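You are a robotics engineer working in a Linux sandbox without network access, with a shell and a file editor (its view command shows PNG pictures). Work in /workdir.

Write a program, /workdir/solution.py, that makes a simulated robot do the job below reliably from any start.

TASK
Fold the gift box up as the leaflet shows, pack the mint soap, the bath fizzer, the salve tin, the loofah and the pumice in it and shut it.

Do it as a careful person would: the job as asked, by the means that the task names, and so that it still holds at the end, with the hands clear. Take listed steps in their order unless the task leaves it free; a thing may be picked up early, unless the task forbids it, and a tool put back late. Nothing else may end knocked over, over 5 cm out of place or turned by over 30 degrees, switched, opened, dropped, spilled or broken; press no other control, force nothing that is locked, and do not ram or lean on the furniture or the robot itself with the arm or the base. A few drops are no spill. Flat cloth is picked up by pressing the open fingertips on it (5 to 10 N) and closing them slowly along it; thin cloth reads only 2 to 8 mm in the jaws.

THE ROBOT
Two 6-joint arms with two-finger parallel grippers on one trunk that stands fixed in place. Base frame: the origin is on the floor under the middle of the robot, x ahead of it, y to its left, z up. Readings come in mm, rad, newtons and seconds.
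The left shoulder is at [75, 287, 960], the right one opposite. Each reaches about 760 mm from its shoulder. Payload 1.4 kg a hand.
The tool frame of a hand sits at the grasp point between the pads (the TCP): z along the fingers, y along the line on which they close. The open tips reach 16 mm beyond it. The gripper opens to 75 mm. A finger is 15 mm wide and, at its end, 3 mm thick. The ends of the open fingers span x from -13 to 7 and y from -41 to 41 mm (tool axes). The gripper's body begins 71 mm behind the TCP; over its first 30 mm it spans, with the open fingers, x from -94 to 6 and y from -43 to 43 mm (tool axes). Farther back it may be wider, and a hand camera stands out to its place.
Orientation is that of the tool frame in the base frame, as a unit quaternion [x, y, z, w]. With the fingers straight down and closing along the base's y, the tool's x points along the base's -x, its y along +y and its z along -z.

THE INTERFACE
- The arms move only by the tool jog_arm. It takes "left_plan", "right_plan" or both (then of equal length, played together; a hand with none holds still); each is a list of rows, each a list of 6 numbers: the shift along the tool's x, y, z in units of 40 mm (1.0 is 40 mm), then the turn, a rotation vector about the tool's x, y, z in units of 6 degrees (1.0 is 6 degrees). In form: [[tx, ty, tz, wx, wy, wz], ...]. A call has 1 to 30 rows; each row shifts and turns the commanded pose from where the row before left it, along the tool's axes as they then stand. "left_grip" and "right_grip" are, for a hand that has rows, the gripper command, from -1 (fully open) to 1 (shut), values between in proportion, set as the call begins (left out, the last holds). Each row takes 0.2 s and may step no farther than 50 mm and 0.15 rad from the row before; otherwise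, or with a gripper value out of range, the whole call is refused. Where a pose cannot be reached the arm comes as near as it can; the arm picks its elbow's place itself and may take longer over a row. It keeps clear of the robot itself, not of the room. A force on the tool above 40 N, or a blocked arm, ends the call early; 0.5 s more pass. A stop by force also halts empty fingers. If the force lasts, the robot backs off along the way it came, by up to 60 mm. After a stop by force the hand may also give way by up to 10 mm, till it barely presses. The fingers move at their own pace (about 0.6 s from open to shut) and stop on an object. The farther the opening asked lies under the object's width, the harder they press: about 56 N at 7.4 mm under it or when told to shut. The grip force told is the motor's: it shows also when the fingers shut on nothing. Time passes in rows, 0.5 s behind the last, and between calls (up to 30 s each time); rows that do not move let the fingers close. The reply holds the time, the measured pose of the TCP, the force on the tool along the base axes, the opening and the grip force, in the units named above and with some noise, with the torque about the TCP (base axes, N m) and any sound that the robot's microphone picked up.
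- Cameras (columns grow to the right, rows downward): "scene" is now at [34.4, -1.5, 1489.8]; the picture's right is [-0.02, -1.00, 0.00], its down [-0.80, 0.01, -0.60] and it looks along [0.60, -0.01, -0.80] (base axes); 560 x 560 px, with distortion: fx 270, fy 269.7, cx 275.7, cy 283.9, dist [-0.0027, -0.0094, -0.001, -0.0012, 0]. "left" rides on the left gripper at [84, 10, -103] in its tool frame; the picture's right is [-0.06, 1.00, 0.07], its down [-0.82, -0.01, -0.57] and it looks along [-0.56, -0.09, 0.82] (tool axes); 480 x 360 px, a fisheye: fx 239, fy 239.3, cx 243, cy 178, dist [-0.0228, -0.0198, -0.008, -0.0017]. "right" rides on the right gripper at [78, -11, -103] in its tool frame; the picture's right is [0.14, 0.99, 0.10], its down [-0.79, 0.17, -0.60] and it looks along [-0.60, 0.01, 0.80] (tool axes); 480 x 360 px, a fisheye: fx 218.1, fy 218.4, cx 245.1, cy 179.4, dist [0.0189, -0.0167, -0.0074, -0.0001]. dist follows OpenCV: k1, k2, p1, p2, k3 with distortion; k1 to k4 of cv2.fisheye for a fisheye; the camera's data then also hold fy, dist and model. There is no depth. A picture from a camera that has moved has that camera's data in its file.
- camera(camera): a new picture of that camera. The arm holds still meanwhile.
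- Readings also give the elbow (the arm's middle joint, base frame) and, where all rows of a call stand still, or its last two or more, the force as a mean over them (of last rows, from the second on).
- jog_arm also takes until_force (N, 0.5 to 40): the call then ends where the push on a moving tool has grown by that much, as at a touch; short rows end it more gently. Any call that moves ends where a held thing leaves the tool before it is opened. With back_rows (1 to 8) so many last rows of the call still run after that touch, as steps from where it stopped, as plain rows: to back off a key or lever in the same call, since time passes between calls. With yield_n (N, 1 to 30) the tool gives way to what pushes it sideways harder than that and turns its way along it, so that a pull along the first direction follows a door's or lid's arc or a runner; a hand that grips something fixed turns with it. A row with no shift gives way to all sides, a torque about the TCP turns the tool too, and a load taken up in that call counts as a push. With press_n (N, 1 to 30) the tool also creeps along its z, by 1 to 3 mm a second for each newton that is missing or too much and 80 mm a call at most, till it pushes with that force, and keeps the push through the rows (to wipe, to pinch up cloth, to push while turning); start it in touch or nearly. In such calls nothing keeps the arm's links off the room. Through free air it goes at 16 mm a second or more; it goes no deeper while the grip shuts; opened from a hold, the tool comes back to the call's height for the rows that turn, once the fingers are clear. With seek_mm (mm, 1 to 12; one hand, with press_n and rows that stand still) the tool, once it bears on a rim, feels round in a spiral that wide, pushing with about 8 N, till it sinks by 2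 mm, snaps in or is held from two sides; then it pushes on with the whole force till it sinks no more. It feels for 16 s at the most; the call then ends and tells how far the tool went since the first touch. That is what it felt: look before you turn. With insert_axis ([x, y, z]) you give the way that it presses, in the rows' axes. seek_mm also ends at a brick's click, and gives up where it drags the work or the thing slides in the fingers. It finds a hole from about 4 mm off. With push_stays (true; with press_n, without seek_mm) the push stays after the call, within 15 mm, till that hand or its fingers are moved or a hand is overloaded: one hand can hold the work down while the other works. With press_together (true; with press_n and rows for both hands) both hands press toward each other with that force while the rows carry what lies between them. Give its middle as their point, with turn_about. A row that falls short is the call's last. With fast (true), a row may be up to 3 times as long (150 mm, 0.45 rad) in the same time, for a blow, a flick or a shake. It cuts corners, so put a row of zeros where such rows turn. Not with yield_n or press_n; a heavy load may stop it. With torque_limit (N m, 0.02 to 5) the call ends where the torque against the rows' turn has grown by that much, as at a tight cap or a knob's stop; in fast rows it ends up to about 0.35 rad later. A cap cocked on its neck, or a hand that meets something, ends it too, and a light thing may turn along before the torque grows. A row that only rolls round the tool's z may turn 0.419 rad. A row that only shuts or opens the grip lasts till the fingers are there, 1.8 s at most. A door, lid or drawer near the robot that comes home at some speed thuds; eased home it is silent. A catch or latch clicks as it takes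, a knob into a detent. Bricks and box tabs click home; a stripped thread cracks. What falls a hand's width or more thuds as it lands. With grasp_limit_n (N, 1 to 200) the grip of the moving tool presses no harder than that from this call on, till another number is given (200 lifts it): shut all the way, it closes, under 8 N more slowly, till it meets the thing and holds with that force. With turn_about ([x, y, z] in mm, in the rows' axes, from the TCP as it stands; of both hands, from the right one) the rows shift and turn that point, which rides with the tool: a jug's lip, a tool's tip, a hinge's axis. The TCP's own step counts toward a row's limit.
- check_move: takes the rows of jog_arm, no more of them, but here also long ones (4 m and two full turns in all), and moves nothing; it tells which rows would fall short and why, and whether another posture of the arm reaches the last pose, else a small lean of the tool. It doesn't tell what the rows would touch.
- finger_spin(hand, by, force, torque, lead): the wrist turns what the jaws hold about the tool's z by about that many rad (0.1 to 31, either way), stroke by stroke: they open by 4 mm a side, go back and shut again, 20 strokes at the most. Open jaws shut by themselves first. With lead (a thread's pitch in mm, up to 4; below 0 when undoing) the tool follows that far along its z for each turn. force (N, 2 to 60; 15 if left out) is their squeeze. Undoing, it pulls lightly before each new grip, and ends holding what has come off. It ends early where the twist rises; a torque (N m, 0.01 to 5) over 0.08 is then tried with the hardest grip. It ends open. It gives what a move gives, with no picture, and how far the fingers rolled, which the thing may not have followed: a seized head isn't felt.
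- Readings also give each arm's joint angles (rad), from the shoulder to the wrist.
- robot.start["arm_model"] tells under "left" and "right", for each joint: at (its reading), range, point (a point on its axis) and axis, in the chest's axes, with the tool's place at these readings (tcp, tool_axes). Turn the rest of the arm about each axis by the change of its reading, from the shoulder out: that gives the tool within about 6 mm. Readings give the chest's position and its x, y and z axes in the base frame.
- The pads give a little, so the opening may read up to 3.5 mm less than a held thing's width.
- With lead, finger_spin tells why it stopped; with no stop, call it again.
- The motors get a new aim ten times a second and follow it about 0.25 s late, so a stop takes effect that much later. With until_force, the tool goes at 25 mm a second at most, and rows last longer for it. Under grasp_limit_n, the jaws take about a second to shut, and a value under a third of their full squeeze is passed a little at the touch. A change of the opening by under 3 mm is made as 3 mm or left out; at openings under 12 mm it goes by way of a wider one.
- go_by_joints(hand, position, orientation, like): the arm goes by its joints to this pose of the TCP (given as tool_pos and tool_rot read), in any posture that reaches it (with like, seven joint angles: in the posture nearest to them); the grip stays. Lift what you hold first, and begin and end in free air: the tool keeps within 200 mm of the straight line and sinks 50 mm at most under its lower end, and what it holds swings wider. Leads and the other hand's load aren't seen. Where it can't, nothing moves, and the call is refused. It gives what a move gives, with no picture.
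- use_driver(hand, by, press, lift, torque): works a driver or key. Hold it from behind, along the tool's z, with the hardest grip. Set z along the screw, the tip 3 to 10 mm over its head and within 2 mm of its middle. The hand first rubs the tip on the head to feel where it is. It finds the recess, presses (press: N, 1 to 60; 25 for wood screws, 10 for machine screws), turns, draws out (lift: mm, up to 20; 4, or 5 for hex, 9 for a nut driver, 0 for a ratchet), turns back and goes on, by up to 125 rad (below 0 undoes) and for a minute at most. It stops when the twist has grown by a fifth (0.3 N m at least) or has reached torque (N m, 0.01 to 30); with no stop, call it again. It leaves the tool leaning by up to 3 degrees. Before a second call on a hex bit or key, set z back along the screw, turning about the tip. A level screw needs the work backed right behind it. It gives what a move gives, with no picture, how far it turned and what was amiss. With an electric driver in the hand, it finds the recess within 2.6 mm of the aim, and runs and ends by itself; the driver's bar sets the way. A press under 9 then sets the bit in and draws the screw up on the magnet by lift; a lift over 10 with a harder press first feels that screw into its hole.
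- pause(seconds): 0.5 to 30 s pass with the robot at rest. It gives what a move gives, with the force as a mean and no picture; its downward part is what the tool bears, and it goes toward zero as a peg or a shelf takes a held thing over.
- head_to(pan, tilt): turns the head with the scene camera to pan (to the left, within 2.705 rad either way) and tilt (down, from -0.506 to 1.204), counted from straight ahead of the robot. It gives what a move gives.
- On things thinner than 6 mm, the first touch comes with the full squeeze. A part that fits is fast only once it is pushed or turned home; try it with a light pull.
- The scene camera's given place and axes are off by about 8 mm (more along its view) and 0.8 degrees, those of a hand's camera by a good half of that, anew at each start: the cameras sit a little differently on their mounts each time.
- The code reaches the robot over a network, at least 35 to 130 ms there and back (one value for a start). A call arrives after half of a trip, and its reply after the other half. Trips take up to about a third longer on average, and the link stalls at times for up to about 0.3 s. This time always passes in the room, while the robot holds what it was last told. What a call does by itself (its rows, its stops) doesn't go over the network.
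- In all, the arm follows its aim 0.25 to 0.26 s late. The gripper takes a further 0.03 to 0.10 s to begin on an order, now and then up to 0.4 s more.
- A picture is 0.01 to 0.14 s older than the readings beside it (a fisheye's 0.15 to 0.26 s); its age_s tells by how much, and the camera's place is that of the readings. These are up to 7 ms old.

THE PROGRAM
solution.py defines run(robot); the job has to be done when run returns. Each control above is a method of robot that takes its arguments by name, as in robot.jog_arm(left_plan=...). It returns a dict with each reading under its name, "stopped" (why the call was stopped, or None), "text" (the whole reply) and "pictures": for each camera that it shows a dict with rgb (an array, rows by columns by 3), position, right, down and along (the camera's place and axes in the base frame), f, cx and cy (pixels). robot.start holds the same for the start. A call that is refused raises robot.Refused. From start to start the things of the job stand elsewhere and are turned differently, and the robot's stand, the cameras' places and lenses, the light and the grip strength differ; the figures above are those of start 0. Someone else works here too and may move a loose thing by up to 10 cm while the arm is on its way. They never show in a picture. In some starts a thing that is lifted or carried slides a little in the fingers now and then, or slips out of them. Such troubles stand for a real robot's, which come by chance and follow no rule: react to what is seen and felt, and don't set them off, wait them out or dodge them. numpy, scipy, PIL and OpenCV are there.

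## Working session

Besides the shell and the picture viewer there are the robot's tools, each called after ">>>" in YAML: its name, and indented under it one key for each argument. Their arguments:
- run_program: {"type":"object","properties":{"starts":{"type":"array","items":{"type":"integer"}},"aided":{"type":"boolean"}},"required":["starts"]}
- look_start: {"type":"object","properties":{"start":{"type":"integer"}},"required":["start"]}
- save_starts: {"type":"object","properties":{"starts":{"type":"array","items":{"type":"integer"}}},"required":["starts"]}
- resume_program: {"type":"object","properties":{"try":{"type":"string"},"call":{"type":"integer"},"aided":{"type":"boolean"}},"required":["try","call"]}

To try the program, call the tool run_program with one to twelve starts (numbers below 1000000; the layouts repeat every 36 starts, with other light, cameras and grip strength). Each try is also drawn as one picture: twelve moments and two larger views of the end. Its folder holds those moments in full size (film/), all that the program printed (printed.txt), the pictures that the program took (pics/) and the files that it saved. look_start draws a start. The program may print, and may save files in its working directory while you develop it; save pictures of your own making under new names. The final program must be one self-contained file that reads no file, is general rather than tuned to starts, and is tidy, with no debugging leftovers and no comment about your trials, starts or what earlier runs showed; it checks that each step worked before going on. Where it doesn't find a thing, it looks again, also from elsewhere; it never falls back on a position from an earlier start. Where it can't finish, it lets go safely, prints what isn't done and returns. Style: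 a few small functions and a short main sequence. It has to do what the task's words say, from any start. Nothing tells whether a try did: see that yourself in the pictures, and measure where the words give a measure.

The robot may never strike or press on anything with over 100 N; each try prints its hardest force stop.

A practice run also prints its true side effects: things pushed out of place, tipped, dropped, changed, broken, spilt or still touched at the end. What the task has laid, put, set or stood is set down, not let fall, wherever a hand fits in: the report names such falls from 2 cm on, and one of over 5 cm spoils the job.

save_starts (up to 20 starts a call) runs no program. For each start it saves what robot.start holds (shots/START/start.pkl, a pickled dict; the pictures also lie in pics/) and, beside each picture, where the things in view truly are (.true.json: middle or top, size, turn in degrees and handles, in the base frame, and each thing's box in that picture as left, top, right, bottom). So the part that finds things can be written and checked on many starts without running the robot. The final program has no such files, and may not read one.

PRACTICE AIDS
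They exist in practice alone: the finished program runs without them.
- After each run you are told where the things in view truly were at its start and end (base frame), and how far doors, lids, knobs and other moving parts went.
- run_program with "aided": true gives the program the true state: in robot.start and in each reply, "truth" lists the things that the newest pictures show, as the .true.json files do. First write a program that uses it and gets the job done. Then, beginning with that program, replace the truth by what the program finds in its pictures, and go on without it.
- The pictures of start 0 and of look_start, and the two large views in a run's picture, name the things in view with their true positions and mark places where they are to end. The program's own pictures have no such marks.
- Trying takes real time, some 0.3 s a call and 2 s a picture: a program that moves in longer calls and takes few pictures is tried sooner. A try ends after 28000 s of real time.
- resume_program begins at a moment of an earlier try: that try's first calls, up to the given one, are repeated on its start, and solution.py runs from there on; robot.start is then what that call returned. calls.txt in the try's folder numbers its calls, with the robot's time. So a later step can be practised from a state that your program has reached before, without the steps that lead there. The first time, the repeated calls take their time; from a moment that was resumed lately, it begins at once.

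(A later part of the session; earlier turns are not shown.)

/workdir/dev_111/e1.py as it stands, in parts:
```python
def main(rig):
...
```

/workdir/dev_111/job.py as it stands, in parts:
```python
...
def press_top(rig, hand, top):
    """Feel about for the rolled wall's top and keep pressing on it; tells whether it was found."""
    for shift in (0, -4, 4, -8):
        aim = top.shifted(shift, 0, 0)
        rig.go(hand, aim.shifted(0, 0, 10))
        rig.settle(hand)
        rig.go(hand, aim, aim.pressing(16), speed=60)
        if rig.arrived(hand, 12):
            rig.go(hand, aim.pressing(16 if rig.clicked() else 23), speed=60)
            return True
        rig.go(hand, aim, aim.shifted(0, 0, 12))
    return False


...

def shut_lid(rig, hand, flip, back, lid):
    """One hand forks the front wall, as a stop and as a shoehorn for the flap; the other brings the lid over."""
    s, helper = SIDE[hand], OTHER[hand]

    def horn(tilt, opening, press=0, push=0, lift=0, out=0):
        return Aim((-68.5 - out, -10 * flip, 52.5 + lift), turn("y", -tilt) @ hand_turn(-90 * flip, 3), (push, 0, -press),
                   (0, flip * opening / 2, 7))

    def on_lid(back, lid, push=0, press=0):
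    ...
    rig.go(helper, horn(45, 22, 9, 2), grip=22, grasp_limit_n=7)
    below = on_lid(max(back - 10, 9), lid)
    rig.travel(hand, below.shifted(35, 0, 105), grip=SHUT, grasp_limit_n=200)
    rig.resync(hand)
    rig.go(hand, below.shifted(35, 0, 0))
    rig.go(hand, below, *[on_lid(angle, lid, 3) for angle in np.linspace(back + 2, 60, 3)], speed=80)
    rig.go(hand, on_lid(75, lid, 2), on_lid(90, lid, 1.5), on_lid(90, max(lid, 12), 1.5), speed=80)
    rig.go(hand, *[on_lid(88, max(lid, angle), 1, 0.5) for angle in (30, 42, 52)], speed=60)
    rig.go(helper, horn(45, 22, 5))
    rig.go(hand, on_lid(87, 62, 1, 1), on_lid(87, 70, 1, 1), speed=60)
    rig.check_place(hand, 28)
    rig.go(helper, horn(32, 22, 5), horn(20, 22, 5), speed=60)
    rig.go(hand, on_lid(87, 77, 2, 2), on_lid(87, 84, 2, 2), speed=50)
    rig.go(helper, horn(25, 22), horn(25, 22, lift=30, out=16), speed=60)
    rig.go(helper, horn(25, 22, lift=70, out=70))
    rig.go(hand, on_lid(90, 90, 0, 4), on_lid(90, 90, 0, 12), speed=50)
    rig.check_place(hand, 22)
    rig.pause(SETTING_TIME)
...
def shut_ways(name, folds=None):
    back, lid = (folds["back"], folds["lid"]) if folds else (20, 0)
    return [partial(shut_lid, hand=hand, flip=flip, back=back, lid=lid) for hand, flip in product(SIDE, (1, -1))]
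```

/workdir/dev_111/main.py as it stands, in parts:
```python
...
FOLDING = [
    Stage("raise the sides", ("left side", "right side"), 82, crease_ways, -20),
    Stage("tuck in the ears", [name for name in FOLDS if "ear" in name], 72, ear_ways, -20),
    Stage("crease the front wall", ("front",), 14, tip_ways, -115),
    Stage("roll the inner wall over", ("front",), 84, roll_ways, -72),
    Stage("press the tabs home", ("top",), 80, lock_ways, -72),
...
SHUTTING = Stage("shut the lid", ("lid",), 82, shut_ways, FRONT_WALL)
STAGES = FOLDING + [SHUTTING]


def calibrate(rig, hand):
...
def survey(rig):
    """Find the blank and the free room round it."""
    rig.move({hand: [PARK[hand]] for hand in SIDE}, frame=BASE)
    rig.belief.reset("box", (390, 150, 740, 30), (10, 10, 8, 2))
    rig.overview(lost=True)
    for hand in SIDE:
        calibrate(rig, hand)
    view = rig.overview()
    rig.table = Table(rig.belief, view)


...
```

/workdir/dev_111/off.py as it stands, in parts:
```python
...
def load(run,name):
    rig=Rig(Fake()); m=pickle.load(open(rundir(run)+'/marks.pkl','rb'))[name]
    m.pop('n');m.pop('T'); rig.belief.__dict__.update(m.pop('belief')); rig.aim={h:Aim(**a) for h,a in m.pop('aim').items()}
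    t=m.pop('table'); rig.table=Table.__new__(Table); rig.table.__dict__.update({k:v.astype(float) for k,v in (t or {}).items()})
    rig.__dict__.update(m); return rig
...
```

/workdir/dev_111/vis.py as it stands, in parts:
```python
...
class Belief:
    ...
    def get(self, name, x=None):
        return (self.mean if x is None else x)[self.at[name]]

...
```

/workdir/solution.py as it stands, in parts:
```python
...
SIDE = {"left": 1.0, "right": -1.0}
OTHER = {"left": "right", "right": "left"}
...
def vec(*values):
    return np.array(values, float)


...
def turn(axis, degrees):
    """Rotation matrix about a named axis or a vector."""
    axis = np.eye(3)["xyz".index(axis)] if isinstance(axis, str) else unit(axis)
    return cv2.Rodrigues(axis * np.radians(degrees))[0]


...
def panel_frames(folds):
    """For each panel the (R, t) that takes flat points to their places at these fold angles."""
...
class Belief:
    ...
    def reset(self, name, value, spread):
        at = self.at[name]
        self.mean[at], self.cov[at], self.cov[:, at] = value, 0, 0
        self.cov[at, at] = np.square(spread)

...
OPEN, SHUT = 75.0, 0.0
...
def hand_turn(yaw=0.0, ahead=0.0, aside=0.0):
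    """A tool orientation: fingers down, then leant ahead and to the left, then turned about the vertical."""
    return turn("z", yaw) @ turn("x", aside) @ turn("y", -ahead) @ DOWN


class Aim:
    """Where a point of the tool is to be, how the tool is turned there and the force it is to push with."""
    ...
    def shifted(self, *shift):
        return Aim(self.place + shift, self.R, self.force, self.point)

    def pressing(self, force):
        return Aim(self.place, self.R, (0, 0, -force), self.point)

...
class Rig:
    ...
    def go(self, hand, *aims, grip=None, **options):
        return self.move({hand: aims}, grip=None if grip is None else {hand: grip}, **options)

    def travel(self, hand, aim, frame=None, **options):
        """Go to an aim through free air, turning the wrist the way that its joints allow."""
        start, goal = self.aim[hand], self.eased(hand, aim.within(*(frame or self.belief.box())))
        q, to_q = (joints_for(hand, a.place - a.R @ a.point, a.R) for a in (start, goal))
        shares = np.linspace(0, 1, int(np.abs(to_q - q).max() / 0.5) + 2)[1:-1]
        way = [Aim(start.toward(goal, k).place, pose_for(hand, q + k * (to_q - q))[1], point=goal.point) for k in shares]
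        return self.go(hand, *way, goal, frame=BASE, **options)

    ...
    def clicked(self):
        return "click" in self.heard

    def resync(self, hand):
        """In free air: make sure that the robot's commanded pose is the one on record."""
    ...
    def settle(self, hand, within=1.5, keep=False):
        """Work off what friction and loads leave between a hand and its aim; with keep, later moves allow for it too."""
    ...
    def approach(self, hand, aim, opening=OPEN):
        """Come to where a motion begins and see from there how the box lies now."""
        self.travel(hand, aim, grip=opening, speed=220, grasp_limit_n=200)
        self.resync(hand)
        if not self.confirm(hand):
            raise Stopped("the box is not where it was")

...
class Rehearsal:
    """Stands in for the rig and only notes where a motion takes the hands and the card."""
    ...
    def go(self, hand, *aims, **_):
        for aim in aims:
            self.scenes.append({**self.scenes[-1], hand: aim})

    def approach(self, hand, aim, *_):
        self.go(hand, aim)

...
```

>>> run_program:
  starts: [65,66,67,68,69,70]

```text
start 65: the program ran to its end; ended at 1382 s after 842 calls; force stops 0; side effects: none; picture: runs/114_start65/film.png
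truly, at the start (base frame, mm): gift box middle [454.0, 174.0, 736.0], turned -76.0 degrees; mint soap middle [569.0, -162.0, 753.0], turned 81.0 degrees; gift box inside top [456.0, 174.0, 738.0], turned -76.0 degrees; bath fizzer middle [458.0, -171.0, 755.0], turned -41.0 degrees; salve tin middle [464.0, -88.0, 753.0], turned -125.0 degrees; loofah middle [518.0, -121.0, 755.0]; pumice middle [476.0, -6.0, 754.0], turned -7.0 degrees; gift box inner wall middle [302.0, 137.0, 736.0], turned to -0.0 degrees (shut 90.0, open 0.0); gift box wall top middle [328.0, 143.0, 736.0], turned to -0.0 degrees (shut 90.0, open 0.0); gift box front wall middle [356.0, 150.0, 736.0], turned to -0.0 degrees (shut 90.0, open 0.0); gift box left front ear middle [325.0, 267.0, 736.0], turned to -0.0 degrees (shut 90.0, open 0.0); gift box right front ear middle [383.0, 32.0, 736.0], turned to -0.0 degrees (shut 90.0, open 0.0); gift box left side middle [425.0, 292.0, 736.0], turned to 0.0 degrees (shut 90.0, open 0.0); gift box right side middle [483.0, 56.0, 736.0], turned to 0.0 degrees (shut 90.0, open 0.0); gift box back wall middle [552.0, 198.0, 736.0], turned to -0.0 degrees (shut 90.0, open 0.0); gift box left back ear middle [523.0, 316.0, 736.0], turned to 0.0 degrees (shut 90.0, open 0.0)
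truly, at the end (base frame, mm): gift box middle [348.0, 122.0, 736.0], turned -2.0 degrees; mint soap middle [294.0, 159.0, 747.0], turned 120.0 degrees; gift box inside top [348.0, 124.0, 738.0], turned -2.0 degrees; bath fizzer middle [387.0, 166.0, 750.0], turned -100.0 degrees; salve tin middle [339.0, 154.0, 748.0], turned -126.0 degrees; loofah middle [304.0, 100.0, 749.0]; pumice middle [395.0, 98.0, 748.0], turned 137.0 degrees; gift box left back ear middle [282.0, 197.0, 761.0], turned to 89.4 degrees (shut 90.0, open 0.0); gift box back wall middle [351.0, 200.0, 761.0], turned to 87.6 degrees (shut 90.0, open 0.0); gift box right back ear middle [419.0, 193.0, 760.0], turned to 89.5 degrees (shut 90.0, open 0.0)
truly, parts that move: gift box inner wall turns from 90 (shut) to 0 (open) degrees: -0 at the start, -0 to 109.1 on the way, 84.3 at the end; gift box wall top turns from 90 (shut) to 0 (open) degrees: -0 at the start, -0.2 to 97.3 on the way, 94.8 at the end; gift box front wall turns from 90 (shut) to 0 (open) degrees: -0 at the start, -0.8 to 90.6 on the way, 89.5 at the end; gift box left front ear turns from 90 (shut) to 0 (open) degrees: -0 at the start, -29.4 to 153.1 on the way, 89.6 at the end; gift box right front ear turns from 90 (shut) to 0 (open) degrees: -0 at the start, -27.8 to 157.5 on the way, 89.6 at the end; gift box left side turns from 90 (shut) to 0 (open) degrees: 0 at the start, 0 to 148.6 on the way, 90.1 at the end; gift box right side turns from 90 (shut) to 0 (open) degrees: 0 at the start, 0 to 148.2 on the way, 91.5 at the end; gift box back wall turns from 90 (shut) to 0 (open) degrees: -0 at the start, -1.5 to 87.6 on the way, 87.6 at the end

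start 66: the program ran to its end; ended at 1426 s after 908 calls; force stops 0; side effects: none; picture: runs/114_start66/film.png
truly, at the start (base frame, mm): gift box middle [395.0, 133.0, 751.0], turned -89.0 degrees; mint soap middle [365.0, -70.0, 768.0], turned 142.0 degrees; gift box inside top [397.0, 133.0, 752.0], turned -89.0 degrees; bath fizzer middle [343.0, -245.0, 770.0], turned 21.0 degrees; salve tin middle [414.0, -160.0, 769.0], turned -6.0 degrees; loofah middle [334.0, -166.0, 769.0]; pumice middle [410.0, -230.0, 769.0], turned -154.0 degrees; gift box front wall middle [294.0, 131.0, 751.0], turned to -0.0 degrees (shut 90.0, open 0.0); gift box wall top middle [266.0, 131.0, 751.0], turned to -0.0 degrees (shut 90.0, open 0.0); gift box right front ear middle [296.0, 10.0, 751.0], turned to -0.0 degrees (shut 90.0, open 0.0); gift box inner wall middle [239.0, 130.0, 751.0], turned to -0.0 degrees (shut 90.0, open 0.0); gift box right side middle [398.0, 12.0, 751.0], turned to 0.0 degrees (shut 90.0, open 0.0); treats board middle [366.0, -174.0, 753.0], turned -170.0 degrees; gift box left front ear middle [290.0, 252.0, 751.0], turned to -0.0 degrees (shut 90.0, open 0.0); gift box back wall middle [497.0, 136.0, 751.0], turned to -0.0 degrees (shut 90.0, open 0.0); gift box left side middle [393.0, 255.0, 751.0], turned to 0.0 degrees (shut 90.0, open 0.0)
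truly, at the end (base frame, mm): gift box middle [357.0, 82.0, 751.0], turned -12.0 degrees; mint soap middle [398.0, 49.0, 762.0], turned 140.0 degrees; gift box inside top [357.0, 83.0, 752.0], turned -12.0 degrees; bath fizzer middle [307.0, 125.0, 764.0], turned 10.0 degrees; salve tin middle [348.0, 107.0, 764.0], turned -18.0 degrees; loofah middle [415.0, 114.0, 763.0]; pumice middle [301.0, 67.0, 763.0], turned 166.0 degrees; treats board middle [366.0, -174.0, 753.0], turned -170.0 degrees; gift box left back ear middle [306.0, 168.0, 774.0], turned to 89.5 degrees (shut 90.0, open 0.0); gift box back wall middle [373.0, 157.0, 775.0], turned to 87.5 degrees (shut 90.0, open 0.0)
truly, parts that move: gift box front wall turns from 90 (shut) to 0 (open) degrees: -0 at the start, -0 to 91 on the way, 89.5 at the end; gift box wall top turns from 90 (shut) to 0 (open) degrees: -0 at the start, -0 to 97.3 on the way, 94.8 at the end; gift box right front ear turns from 90 (shut) to 0 (open) degrees: -0 at the start, -33.3 to 154.5 on the way, 89.6 at the end; gift box inner wall turns from 90 (shut) to 0 (open) degrees: -0 at the start, -0 to 109.4 on the way, 84.4 at the end; gift box right side turns from 90 (shut) to 0 (open) degrees: 0 at the start, 0 to 149.4 on the way, 90.7 at the end; gift box left front ear turns from 90 (shut) to 0 (open) degrees: -0 at the start, -28 to 135.2 on the way, 89.6 at the end; gift box back wall turns from 90 (shut) to 0 (open) degrees: -0 at the start, -1.3 to 88.3 on the way, 87.5 at the end; gift box left side turns from 90 (shut) to 0 (open) degrees: 0 at the start, 0 to 148.3 on the way, 91.5 at the end

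start 67: the program ran to its end; ended at 1382 s after 896 calls; force stops 0; side effects: none; picture: runs/114_start67/film.png
truly, at the start (base frame, mm): gift box middle [328.0, 185.0, 742.0], turned -90.0 degrees; mint soap middle [357.0, -86.0, 760.0], turned 24.0 degrees; gift box inside top [330.0, 185.0, 744.0], turned -90.0 degrees; bath fizzer middle [398.0, -142.0, 761.0], turned 121.0 degrees; salve tin middle [287.0, -123.0, 761.0], turned -25.0 degrees; loofah middle [335.0, -224.0, 763.0]; pumice middle [232.0, -231.0, 760.0], turned -109.0 degrees; gift box right front ear middle [226.0, 63.0, 742.0], turned to -0.0 degrees (shut 90.0, open 0.0); gift box right side middle [329.0, 64.0, 742.0], turned to 0.0 degrees (shut 90.0, open 0.0); gift box front wall middle [227.0, 184.0, 742.0], turned to -0.0 degrees (shut 90.0, open 0.0); gift box wall top middle [199.0, 184.0, 742.0], turned to -0.0 degrees (shut 90.0, open 0.0); gift box right back ear middle [430.0, 64.0, 742.0], turned to 0.0 degrees (shut 90.0, open 0.0); gift box inner wall middle [172.0, 184.0, 742.0], turned to -0.0 degrees (shut 90.0, open 0.0); treats board middle [312.0, -178.0, 745.0], turned -52.0 degrees; gift box back wall middle [429.0, 185.0, 742.0], turned to -0.0 degrees (shut 90.0, open 0.0); gift box right lid wing middle [529.0, 75.0, 742.0], turned to 0.0 degrees (shut 90.0, open 0.0)
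truly, at the end (base frame, mm): gift box middle [345.0, 89.0, 742.0], turned -10.0 degrees; mint soap middle [287.0, 69.0, 754.0], turned -158.0 degrees; gift box inside top [345.0, 91.0, 744.0], turned -10.0 degrees; bath fizzer middle [391.0, 58.0, 755.0], turned -113.0 degrees; salve tin middle [395.0, 124.0, 755.0], turned -151.0 degrees; pumice middle [299.0, 138.0, 754.0], turned 152.0 degrees; treats board middle [312.0, -178.0, 745.0], turned -52.0 degrees; gift box left back ear middle [290.0, 173.0, 766.0], turned to 89.5 degrees (shut 90.0, open 0.0); gift box back wall middle [359.0, 166.0, 767.0], turned to 87.4 degrees (shut 90.0, open 0.0)
truly, parts that move: gift box right front ear turns from 90 (shut) to 0 (open) degrees: -0 at the start, -33.8 to 151.1 on the way, 89.6 at the end; gift box right side turns from 90 (shut) to 0 (open) degrees: 0 at the start, 0 to 149.6 on the way, 90.4 at the end; gift box front wall turns from 90 (shut) to 0 (open) degrees: -0 at the start, -0.4 to 91 on the way, 89.4 at the end; gift box wall top turns from 90 (shut) to 0 (open) degrees: -0 at the start, -0 to 97.4 on the way, 89.7 at the end; gift box right back ear turns from 90 (shut) to 0 (open) degrees: 0 at the start, -34.4 to 159 on the way, 89.2 at the end; gift box inner wall turns from 90 (shut) to 0 (open) degrees: -0 at the start, -0 to 109.3 on the way, 89.5 at the end; gift box back wall turns from 90 (shut) to 0 (open) degrees: -0 at the start, -1.3 to 90 on the way, 87.4 at the end; gift box right lid wing turns from 90 (shut) to 0 (open) degrees: 0 at the start, 0 to 155.8 on the way, 92.7 at the end

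start 68: the program ran to its end; ended at 1354 s after 904 calls; force stops 0; side effects: none; picture: runs/114_start68/film.png
truly, at the start (base frame, mm): gift box middle [324.0, 248.0, 742.0], turned -88.0 degrees; mint soap middle [358.0, -121.0, 760.0], turned 91.0 degrees; gift box inside top [326.0, 248.0, 744.0], turned -88.0 degrees; bath fizzer middle [445.0, -30.0, 762.0], turned -179.0 degrees; salve tin middle [370.0, -52.0, 760.0], turned 6.0 degrees; loofah middle [431.0, -121.0, 762.0]; pumice middle [519.0, -79.0, 761.0], turned -95.0 degrees; gift box right side middle [329.0, 127.0, 742.0], turned to 0.0 degrees (shut 90.0, open 0.0); gift box back wall middle [425.0, 252.0, 742.0], turned to -0.0 degrees (shut 90.0, open 0.0); gift box front wall middle [223.0, 244.0, 742.0], turned to -0.0 degrees (shut 90.0, open 0.0); gift box wall top middle [195.0, 243.0, 742.0], turned to -0.0 degrees (shut 90.0, open 0.0); gift box right back ear middle [429.0, 131.0, 742.0], turned to 0.0 degrees (shut 90.0, open 0.0); gift box right front ear middle [226.0, 123.0, 742.0], turned to -0.0 degrees (shut 90.0, open 0.0); treats board middle [458.0, -81.0, 745.0], turned 90.0 degrees; gift box left side middle [319.0, 369.0, 742.0], turned to 0.0 degrees (shut 90.0, open 0.0); gift box inner wall middle [167.0, 242.0, 742.0], turned to -0.0 degrees (shut 90.0, open 0.0)
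truly, at the end (base frame, mm): gift box middle [324.0, 141.0, 742.0], turned -2.0 degrees; mint soap middle [299.0, 116.0, 754.0], turned 57.0 degrees; gift box inside top [324.0, 143.0, 744.0], turned -2.0 degrees; bath fizzer middle [283.0, 156.0, 756.0], turned 75.0 degrees; salve tin middle [379.0, 178.0, 754.0], turned -10.0 degrees; loofah middle [336.0, 175.0, 756.0]; pumice middle [370.0, 120.0, 755.0], turned -50.0 degrees; gift box left back ear middle [257.0, 216.0, 767.0], turned to 89.4 degrees (shut 90.0, open 0.0); gift box back wall middle [326.0, 219.0, 767.0], turned to 87.4 degrees (shut 90.0, open 0.0); gift box right back ear middle [394.0, 213.0, 767.0], turned to 89.4 degrees (shut 90.0, open 0.0); gift box lid middle [324.0, 148.0, 791.0], turned to 92.6 degrees (shut 90.0, open 0.0); gift box left lid wing middle [233.0, 148.0, 772.0], turned to 92.7 degrees (shut 90.0, open 0.0); gift box left side middle [227.0, 144.0, 767.0], turned to 90.2 degrees (shut 90.0, open 0.0)
truly, parts that move: gift box right side turns from 90 (shut) to 0 (open) degrees: 0 at the start, 0 to 149.1 on the way, 90.2 at the end; gift box back wall turns from 90 (shut) to 0 (open) degrees: -0 at the start, -1.3 to 89.5 on the way, 87.4 at the end; gift box front wall turns from 90 (shut) to 0 (open) degrees: -0 at the start, -0.6 to 91 on the way, 89.5 at the end; gift box wall top turns from 90 (shut) to 0 (open) degrees: -0 at the start, -0.1 to 97.3 on the way, 94.6 at the end; gift box right back ear turns from 90 (shut) to 0 (open) degrees: 0 at the start, -32.4 to 157.9 on the way, 89.4 at the end; gift box right front ear turns from 90 (shut) to 0 (open) degrees: -0 at the start, -31.9 to 159.9 on the way, 89.6 at the end; gift box left side turns from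 90 (shut) to 0 (open) degrees: 0 at the start, 0 to 148.8 on the way, 90.2 at the end; gift box inner wall turns from 90 (shut) to 0 (open) degrees: -0 at the start, -0 to 107.9 on the way, 84.5 at the end

start 69: the program ran to its end; ended at 1278 s after 804 calls; force stops 0; side effects: none; picture: runs/114_start69/film.png
truly, at the start (base frame, mm): gift box middle [440.0, 58.0, 743.0], turned -93.0 degrees; mint soap middle [335.0, -335.0, 763.0], turned -50.0 degrees; gift box inside top [441.0, 58.0, 745.0], turned -93.0 degrees; bath fizzer middle [326.0, -271.0, 763.0], turned -103.0 degrees; salve tin middle [458.0, -229.0, 761.0], turned -6.0 degrees; loofah middle [405.0, -303.0, 763.0]; pumice middle [389.0, -185.0, 762.0], turned -90.0 degrees; gift box inner wall middle [283.0, 67.0, 743.0], turned to -0.0 degrees (shut 90.0, open 0.0); gift box wall top middle [311.0, 65.0, 743.0], turned to -0.0 degrees (shut 90.0, open 0.0); gift box front wall middle [338.0, 64.0, 743.0], turned to -0.0 degrees (shut 90.0, open 0.0); gift box right front ear middle [331.0, -57.0, 743.0], turned to -0.0 degrees (shut 90.0, open 0.0); gift box left front ear middle [344.0, 185.0, 743.0], turned to -0.0 degrees (shut 90.0, open 0.0); gift box right side middle [433.0, -63.0, 743.0], turned to 0.0 degrees (shut 90.0, open 0.0); treats board middle [382.0, -289.0, 747.0], turned -25.0 degrees; gift box left side middle [446.0, 179.0, 743.0], turned to 0.0 degrees (shut 90.0, open 0.0); gift box back wall middle [541.0, 53.0, 743.0], turned to -0.0 degrees (shut 90.0, open 0.0)
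truly, at the end (base frame, mm): gift box middle [347.0, 86.0, 743.0], turned -11.0 degrees; gift box inside top [347.0, 88.0, 745.0], turned -11.0 degrees; pumice middle [287.0, 69.0, 755.0], turned -170.0 degrees; treats board middle [380.0, -293.0, 747.0], turned -25.0 degrees; gift box left back ear middle [293.0, 172.0, 768.0], turned to 89.4 degrees (shut 90.0, open 0.0); gift box back wall middle [362.0, 163.0, 768.0], turned to 87.4 degrees (shut 90.0, open 0.0)
truly, parts that move: gift box inner wall turns from 90 (shut) to 0 (open) degrees: -0 at the start, -0 to 103.2 on the way, 96.1 at the end; gift box wall top turns from 90 (shut) to 0 (open) degrees: -0 at the start, -0 to 98 on the way, 83 at the end; gift box front wall turns from 90 (shut) to 0 (open) degrees: -0 at the start, -0 to 90.5 on the way, 89.5 at the end; gift box right front ear turns from 90 (shut) to 0 (open) degrees: -0 at the start, -27.8 to 151.8 on the way, 89.6 at the end; gift box left front ear turns from 90 (shut) to 0 (open) degrees: -0 at the start, -29.9 to 147.8 on the way, 89.6 at the end; gift box right side turns from 90 (shut) to 0 (open) degrees: 0 at the start, 0 to 148.1 on the way, 90.5 at the end; gift box left side turns from 90 (shut) to 0 (open) degrees: 0 at the start, 0 to 148.7 on the way, 89.9 at the end; gift box back wall turns from 90 (shut) to 0 (open) degrees: -0 at the start, -1.4 to 88.8 on the way, 87.4 at the end

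start 70: the program ran to its end; ended at 1422 s after 898 calls; force stops 0; side effects: none; picture: runs/114_start70/film.png
truly, at the start (base frame, mm): gift box middle [465.0, 56.0, 744.0], turned -57.0 degrees; mint soap middle [430.0, -377.0, 762.0], turned 23.0 degrees; gift box inside top [466.0, 57.0, 746.0], turned -57.0 degrees; bath fizzer middle [486.0, -283.0, 764.0], turned -124.0 degrees; salve tin middle [357.0, -352.0, 763.0], turned 91.0 degrees; loofah middle [375.0, -271.0, 765.0]; pumice middle [433.0, -217.0, 763.0], turned 95.0 degrees; treats board middle [437.0, -298.0, 748.0], turned 162.0 degrees; gift box inner wall middle [334.0, -31.0, 744.0], turned to -0.0 degrees (shut 90.0, open 0.0); gift box wall top middle [357.0, -16.0, 744.0], turned to -0.0 degrees (shut 90.0, open 0.0); gift box left front ear middle [313.0, 100.0, 744.0], turned to -0.0 degrees (shut 90.0, open 0.0); gift box front wall middle [381.0, 0.0, 744.0], turned to -0.0 degrees (shut 90.0, open 0.0); gift box left side middle [398.0, 157.0, 744.0], turned to 0.0 degrees (shut 90.0, open 0.0); gift box right front ear middle [446.0, -102.0, 744.0], turned to -0.0 degrees (shut 90.0, open 0.0); gift box right side middle [532.0, -45.0, 744.0], turned to 0.0 degrees (shut 90.0, open 0.0); gift box left back ear middle [482.0, 212.0, 744.0], turned to 0.0 degrees (shut 90.0, open 0.0)
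truly, at the end (base frame, mm): gift box middle [359.0, 83.0, 744.0], turned -2.0 degrees; gift box inside top [359.0, 84.0, 746.0], turned -2.0 degrees; bath fizzer middle [302.0, 119.0, 758.0], turned -171.0 degrees; pumice middle [407.0, 53.0, 756.0], turned 153.0 degrees; treats board middle [437.0, -298.0, 748.0], turned 162.0 degrees; gift box left back ear middle [293.0, 158.0, 768.0], turned to 89.5 degrees (shut 90.0, open 0.0); gift box back wall middle [361.0, 160.0, 769.0], turned to 87.5 degrees (shut 90.0, open 0.0)
truly, parts that move: gift box inner wall turns from 90 (shut) to 0 (open) degrees: -0 at the start, -0 to 109.2 on the way, 98.1 at the end; gift box wall top turns from 90 (shut) to 0 (open) degrees: -0 at the start, -0 to 97.6 on the way, 81 at the end; gift box left front ear turns from 90 (shut) to 0 (open) degrees: -0 at the start, -27.8 to 152.1 on the way, 89.6 at the end; gift box front wall turns from 90 (shut) to 0 (open) degrees: -0 at the start, -0 to 90.5 on the way, 89.5 at the end; gift box left side turns from 90 (shut) to 0 (open) degrees: 0 at the start, 0 to 147.9 on the way, 91.4 at the end; gift box right front ear turns from 90 (shut) to 0 (open) degrees: -0 at the start, -27.8 to 152.5 on the way, 89.6 at the end; gift box right side turns from 90 (shut) to 0 (open) degrees: 0 at the start, 0 to 148.1 on the way, 90.3 at the end; gift box left back ear turns from 90 (shut) to 0 (open) degrees: 0 at the start, -27.8 to 161.7 on the way, 89.5 at the end
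```

```bash
cd /workdir && cmp solution.py final_v1.py; cat runs/114_*/printed.txt; dev/E 114
```

```text
(no output)
```

View /tmp/a.png

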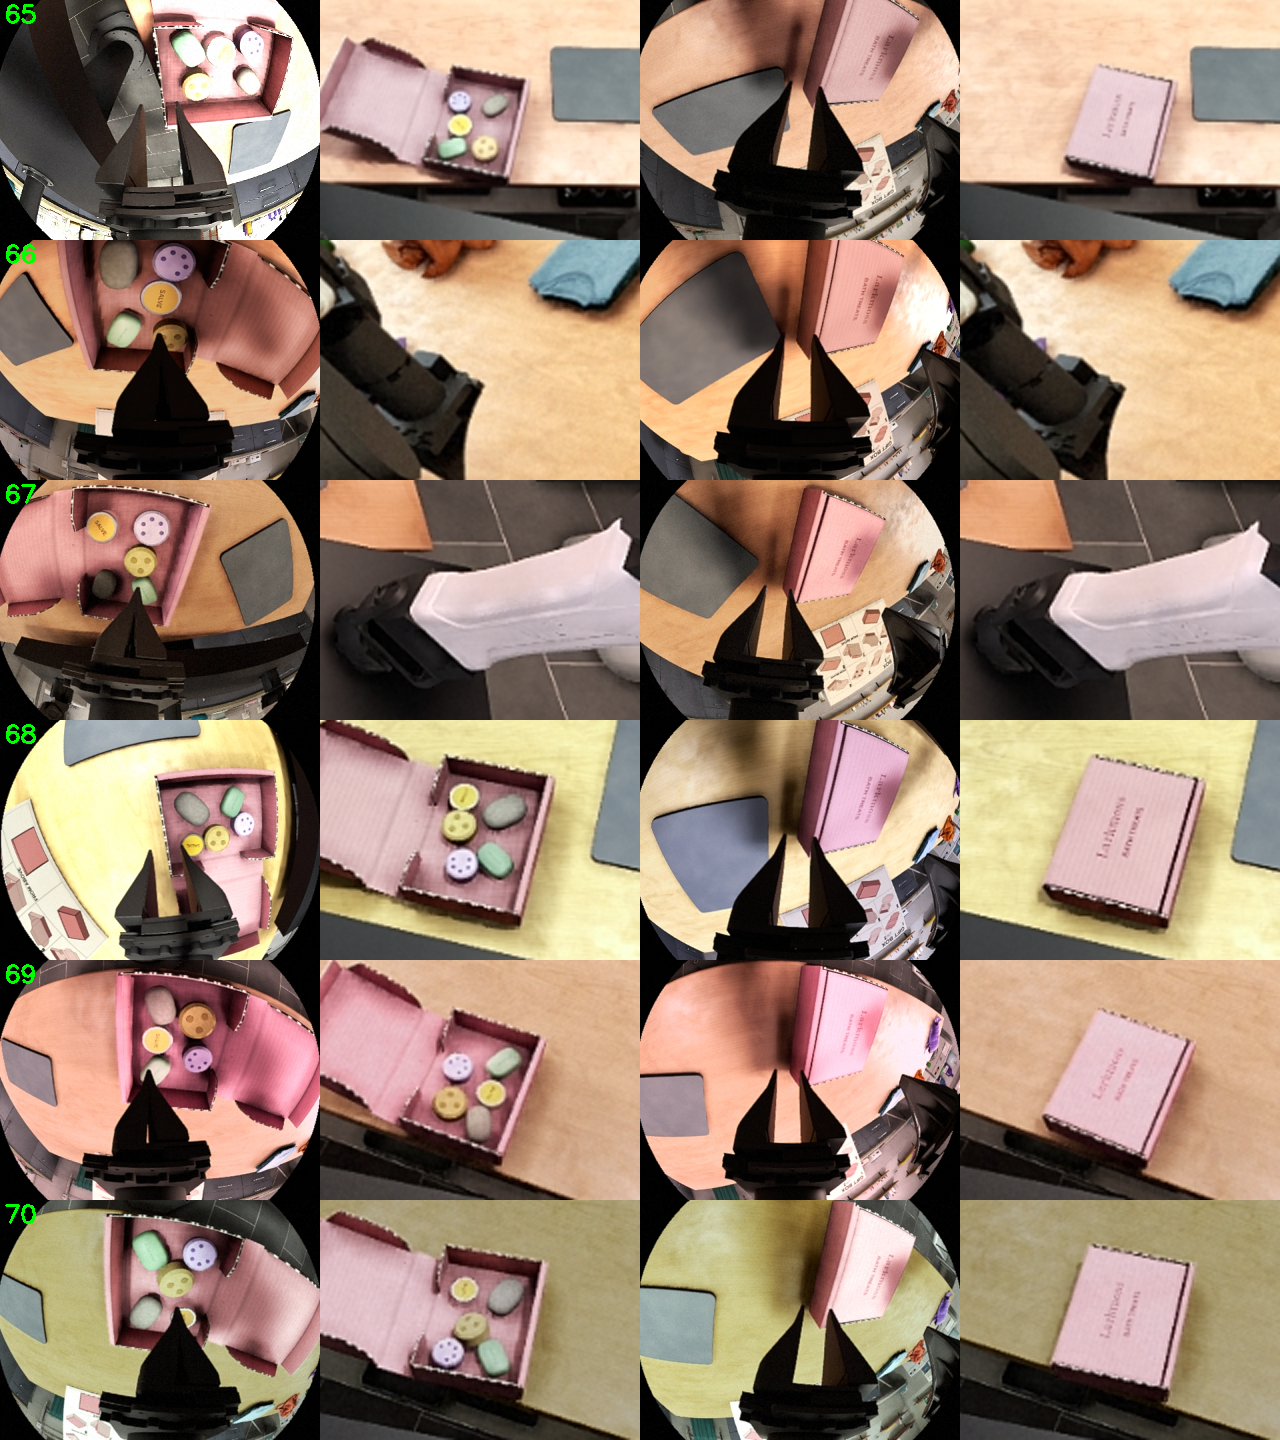

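```bash
cd /workdir; cat > /tmp/top.py <<'E'
import pickle,glob,sys
for d in sorted(sum((glob.glob(f'/workdir/runs/{a}*') for a in sys.argv[1:]),[])):
    T=pickle.load(open(d+'/trace.pkl','rb')); o=[]; last=None
    for t in T:
        v=t['folds'].get('top',0)
        if t['folds'].get('inner',0)>70 and (last is None or abs(v-last)>1.5):
            o.append(f"{t['n']}:{t['at'][0][:7]}={v:.0f}"); last=v
    print(d.split('/')[-1],*o,'END',T[-1]['folds'].get('top'))
E
python3 /tmp/top.py 108 109
```

```text
108_start38 345:pinch_h=71 351:press_t=80 830:shut_li=82 END 82.0
108_start57 384:pinch_h=76 390:press_t=80 393:pinch_h=89 END 89.0
108_start64 367:pinch_h=71 376:pinch_h=94 END 93.9
108_start72 382:pinch_h=71 388:press_t=81 END 82.0
108_start75 350:pinch_h=73 355:press_t=79 358:pinch_h=90 END 91.6
108_start77 END -0.0
109_start113 535:pinch_h=72 541:press_t=82 1012:shut_li=84 END 84.0
109_start42 364:pinch_h=73 370:press_t=80 895:shut_li=82 END 83.0
109_start44 365:pinch_h=72 372:press_t=78 373:press_t=80 375:pinch_h=94 END 94.2
109_start45 363:pinch_h=74 369:press_t=80 END 81.6
109_start46 365:pinch_h=70 414:pinch_h=77 421:press_t=80 893:shut_li=82 END 82.2
109_start47 390:pinch_h=70 441:press_t=78 442:press_t=80 957:shut_li=82 END 82.8
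```

```bash
cd /workdir && dev/T 109_44 368-378 | cut -c1-190; dev/T 109_45 365-374 | cut -c1-190;  dev/T 108_64 370-379 | cut -c1-190; dev/T 108_72 384-393 | cut -c1-190; grep -h -o -E "~~ [0-9]+ [a-z ]*" runs/109_start4[45]/log.txt runs/108_start{64,72}/log.txt
```

```text
369 l -72,65,63 d 1,-1,3 F 0,0,1 w0  [ 1 -6 0] -0.1 tilt1
370 l -72,65,63 d -1,1,-1 F 0,0,0 w0  
371 l -72,65,63 d -1,1,-1 F -1,1,0 w0  
372 l -72,65,53 d 3,-1,0 F -1,1,14 w0 inner=102 top=78 
373 l -72,65,53 d 4,-1,-1 F -1,2,23 w0 inner=100 top=80 [ 1 -6 0] -0.1
375 l -57,100,113 d -1,1,-1 F 2,-1,-2 w0 inner=85 top=94 [ 1 -6 -1] -0.1
376 l 171,395,206 d 0,-2,1 F -5,-2,-2 w0  
377 r -72,-45,105 d 0,-2,-2 F 5,1,0 w30  
367 l -72,65,63 d -2,0,0 F 1,1,2 w0  [ 2 -2 3] -0.2 tilt2
368 l -72,65,63 d -1,1,0 F -2,-1,-1 w0  
369 l -72,65,53 d 0,2,-1 F -1,0,16 w0 top=80 inner=100 
370 l -72,65,53 d 0,2,-1 F -1,-1,16 w0  
372 l -57,100,113 d -2,0,-1 F 0,-1,-2 w0 inner=98 [ 2 -2 1] -0.2
373 l -97,418,193 d 0,-3,1 F -3,-3,-2 w0  
374 r -72,-45,105 d -1,1,-3 F 5,4,-1 w30  
371 l -72,65,63 d 2,1,1 F -1,2,1 w0  [ 1 -2 -1] -0.1
372 l -72,65,63 d 0,0,0 F 1,0,1 w0  
373 l -72,65,53 d 3,0,0 F -1,1,16 w0  [ 1 -2 -1] -0.1 tilt1
374 l -72,65,53 d 4,0,-1 F 0,0,24 w0  
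376 l -57,100,113 d -1,1,-1 F -1,-1,-1 w0 top=94 inner=85 [ 0 -1 -1] -0.1
377 l 192,402,206 d 0,-1,-1 F -6,-2,-2 w0  
378 r -72,-45,105 d 1,0,-2 F 1,0,-2 w29  
386 l -72,65,63 d 1,1,1 F 3,-2,-1 w0  [ 5 -3 2] -0.6 tilt1
387 l -72,65,63 d -1,0,0 F 3,0,-1 w0  
388 l -72,65,53 d 4,1,1 F 2,0,16 w0 top=81 inner=100 
389 l -72,65,53 d 4,1,1 F 2,0,16 w0  
391 l -57,100,113 d -3,-1,-3 F 0,0,-1 w0 inner=97 [ 2 -2 1] 0.4
392 l 113,356,199 d -4,-2,1 F -5,-1,-2 w0  
393 r -72,-45,105 d 0,-3,-3 F 6,3,0 w30  
~~ 373 click
~~ 369 click
~~ 375 click
~~ 388 click
```

```bash
cd /workdir && python3 - <<'E'
f='dev/job.py'; s=open(f).read()
a='rig.go(hand, aim.pressing(16 if rig.clicked() else 23), speed=60)'; assert a in s
s=s.replace(a,'rig.go(hand, aim.pressing(23), speed=60)')
i=s.index('def shut_lid('); j=s.index('    rig.go(helper, horn(45, 22, 5))\n')
s=s[:i]+'''def shoehorn(flip, tilt, opening, press=0, push=0, lift=0, out=0):
    """An aim across the front wall's top, tilted outward so that the inner finger leads the flap in."""
    return Aim((-68.5 - out, -10 * flip, 52.5 + lift), turn("y", -tilt) @ hand_turn(-90 * flip, 3), (push, 0, -press),
               (0, flip * opening / 2, 7))


def lid_end(s, back, lid, push=0, press=0):
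    """An aim against the lid's far end at these angles of the back wall and the lid."""
    (R, t), lean = panel_frames({"back": back, "lid": lid})["lid"], hand_turn(-90 * s, 10, -22 * s)
    if back + lid < 65:
        return Aim(R @ vec(270, 0, 0) + t, lean, (-push, 0, 0), (0, -4 * s, -2))
    return Aim(R @ vec(250, 0, 0) + t, lean, R @ vec(0, 0, push) - (0, 0, press), (0, -2 * s, 16))


def swing_lid(rig, hand, on_lid, back, lid):
    """Raise the back wall from under the lid, then bring the lid half way over."""
    below = on_lid(max(back - 10, 9), lid)
    rig.travel(hand, below.shifted(35, 0, 105), grip=SHUT, grasp_limit_n=200)
    rig.resync(hand)
    rig.go(hand, below.shifted(35, 0, 0))
    rig.go(hand, below, *[on_lid(angle, lid, 3) for angle in np.linspace(back + 2, 60, 3)], speed=80)
    rig.go(hand, on_lid(75, lid, 2), on_lid(90, lid, 1.5), on_lid(90, max(lid, 12), 1.5), speed=80)
    rig.go(hand, *[on_lid(88, max(lid, angle), 1, 0.5) for angle in (30, 42, 52)], speed=60)


def shut_lid(rig, hand, flip, back, lid):
    """One hand forks the front wall, as a stop and as a shoehorn for the flap; the other brings the lid over."""
    helper, horn, on_lid = OTHER[hand], partial(shoehorn, flip), partial(lid_end, SIDE[hand])
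    rig.approach(helper, horn(45, 30, lift=70), 30)
    rig.go(helper, horn(45, 30, lift=25))
    rig.settle(helper)
    rig.go(helper, horn(45, 30), horn(45, 30, 4))
    rig.go(helper, horn(45, 22, 9, 2), grip=22, grasp_limit_n=7)
    swing_lid(rig, hand, on_lid, back, lid)
'''+s[j:]
open(f,'w').write(s)
f='dev/main.py'; s=open(f).read()
s=s.replace('STAGES = FOLDING + [SHUTTING]\n','STAGES = FOLDING + [SHUTTING]\nSEARCH_MIDDLE = (390, 150, 740, 30)\n').replace('reset("box", (390, 150, 740, 30),','reset("box", SEARCH_MIDDLE,').replace('"""Find the blank and the free room round it."""','"""Search the whole work area for the blank, then map the free room round it."""')
open(f,'w').write(s)
E
python3 dev/final.py && python3 - <<'E'
import sys; sys.path.insert(0,'/workdir')
import solution as B, final_v1 as A, numpy as np
F={k:0 for k in A.FOLDS}
for a,b in zip(A.shut_ways('lid'),B.shut_ways('lid')):
    x,y=A.Rehearsal(a,F).scenes,B.Rehearsal(b,F).scenes
    print(len(x)==len(y) and all(np.allclose(getattr(p[h],k),getattr(q[h],k)) for p,q in zip(x,y) for h in p for k in('place','R','force','point')),end=' ')
E
python3 - <<'E'
s=open('/workdir/dev/E').read()
i=s.index("            r=cv2.imread(ref)"); j=s.index("        return cv2.resize")
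open('/workdir/dev/E','w').write(s[:i]+"            im=im[200:350,165:365]\n"+s[j:])
E
```

```text
unused in tip_ways ['folds']
unused in roll_ways ['name']
unused in lock_ways ['folds', 'name']
unused in shut_ways ['name']
unused run
unused __getattr__
1939 lines; longest 142
True True True True 
```

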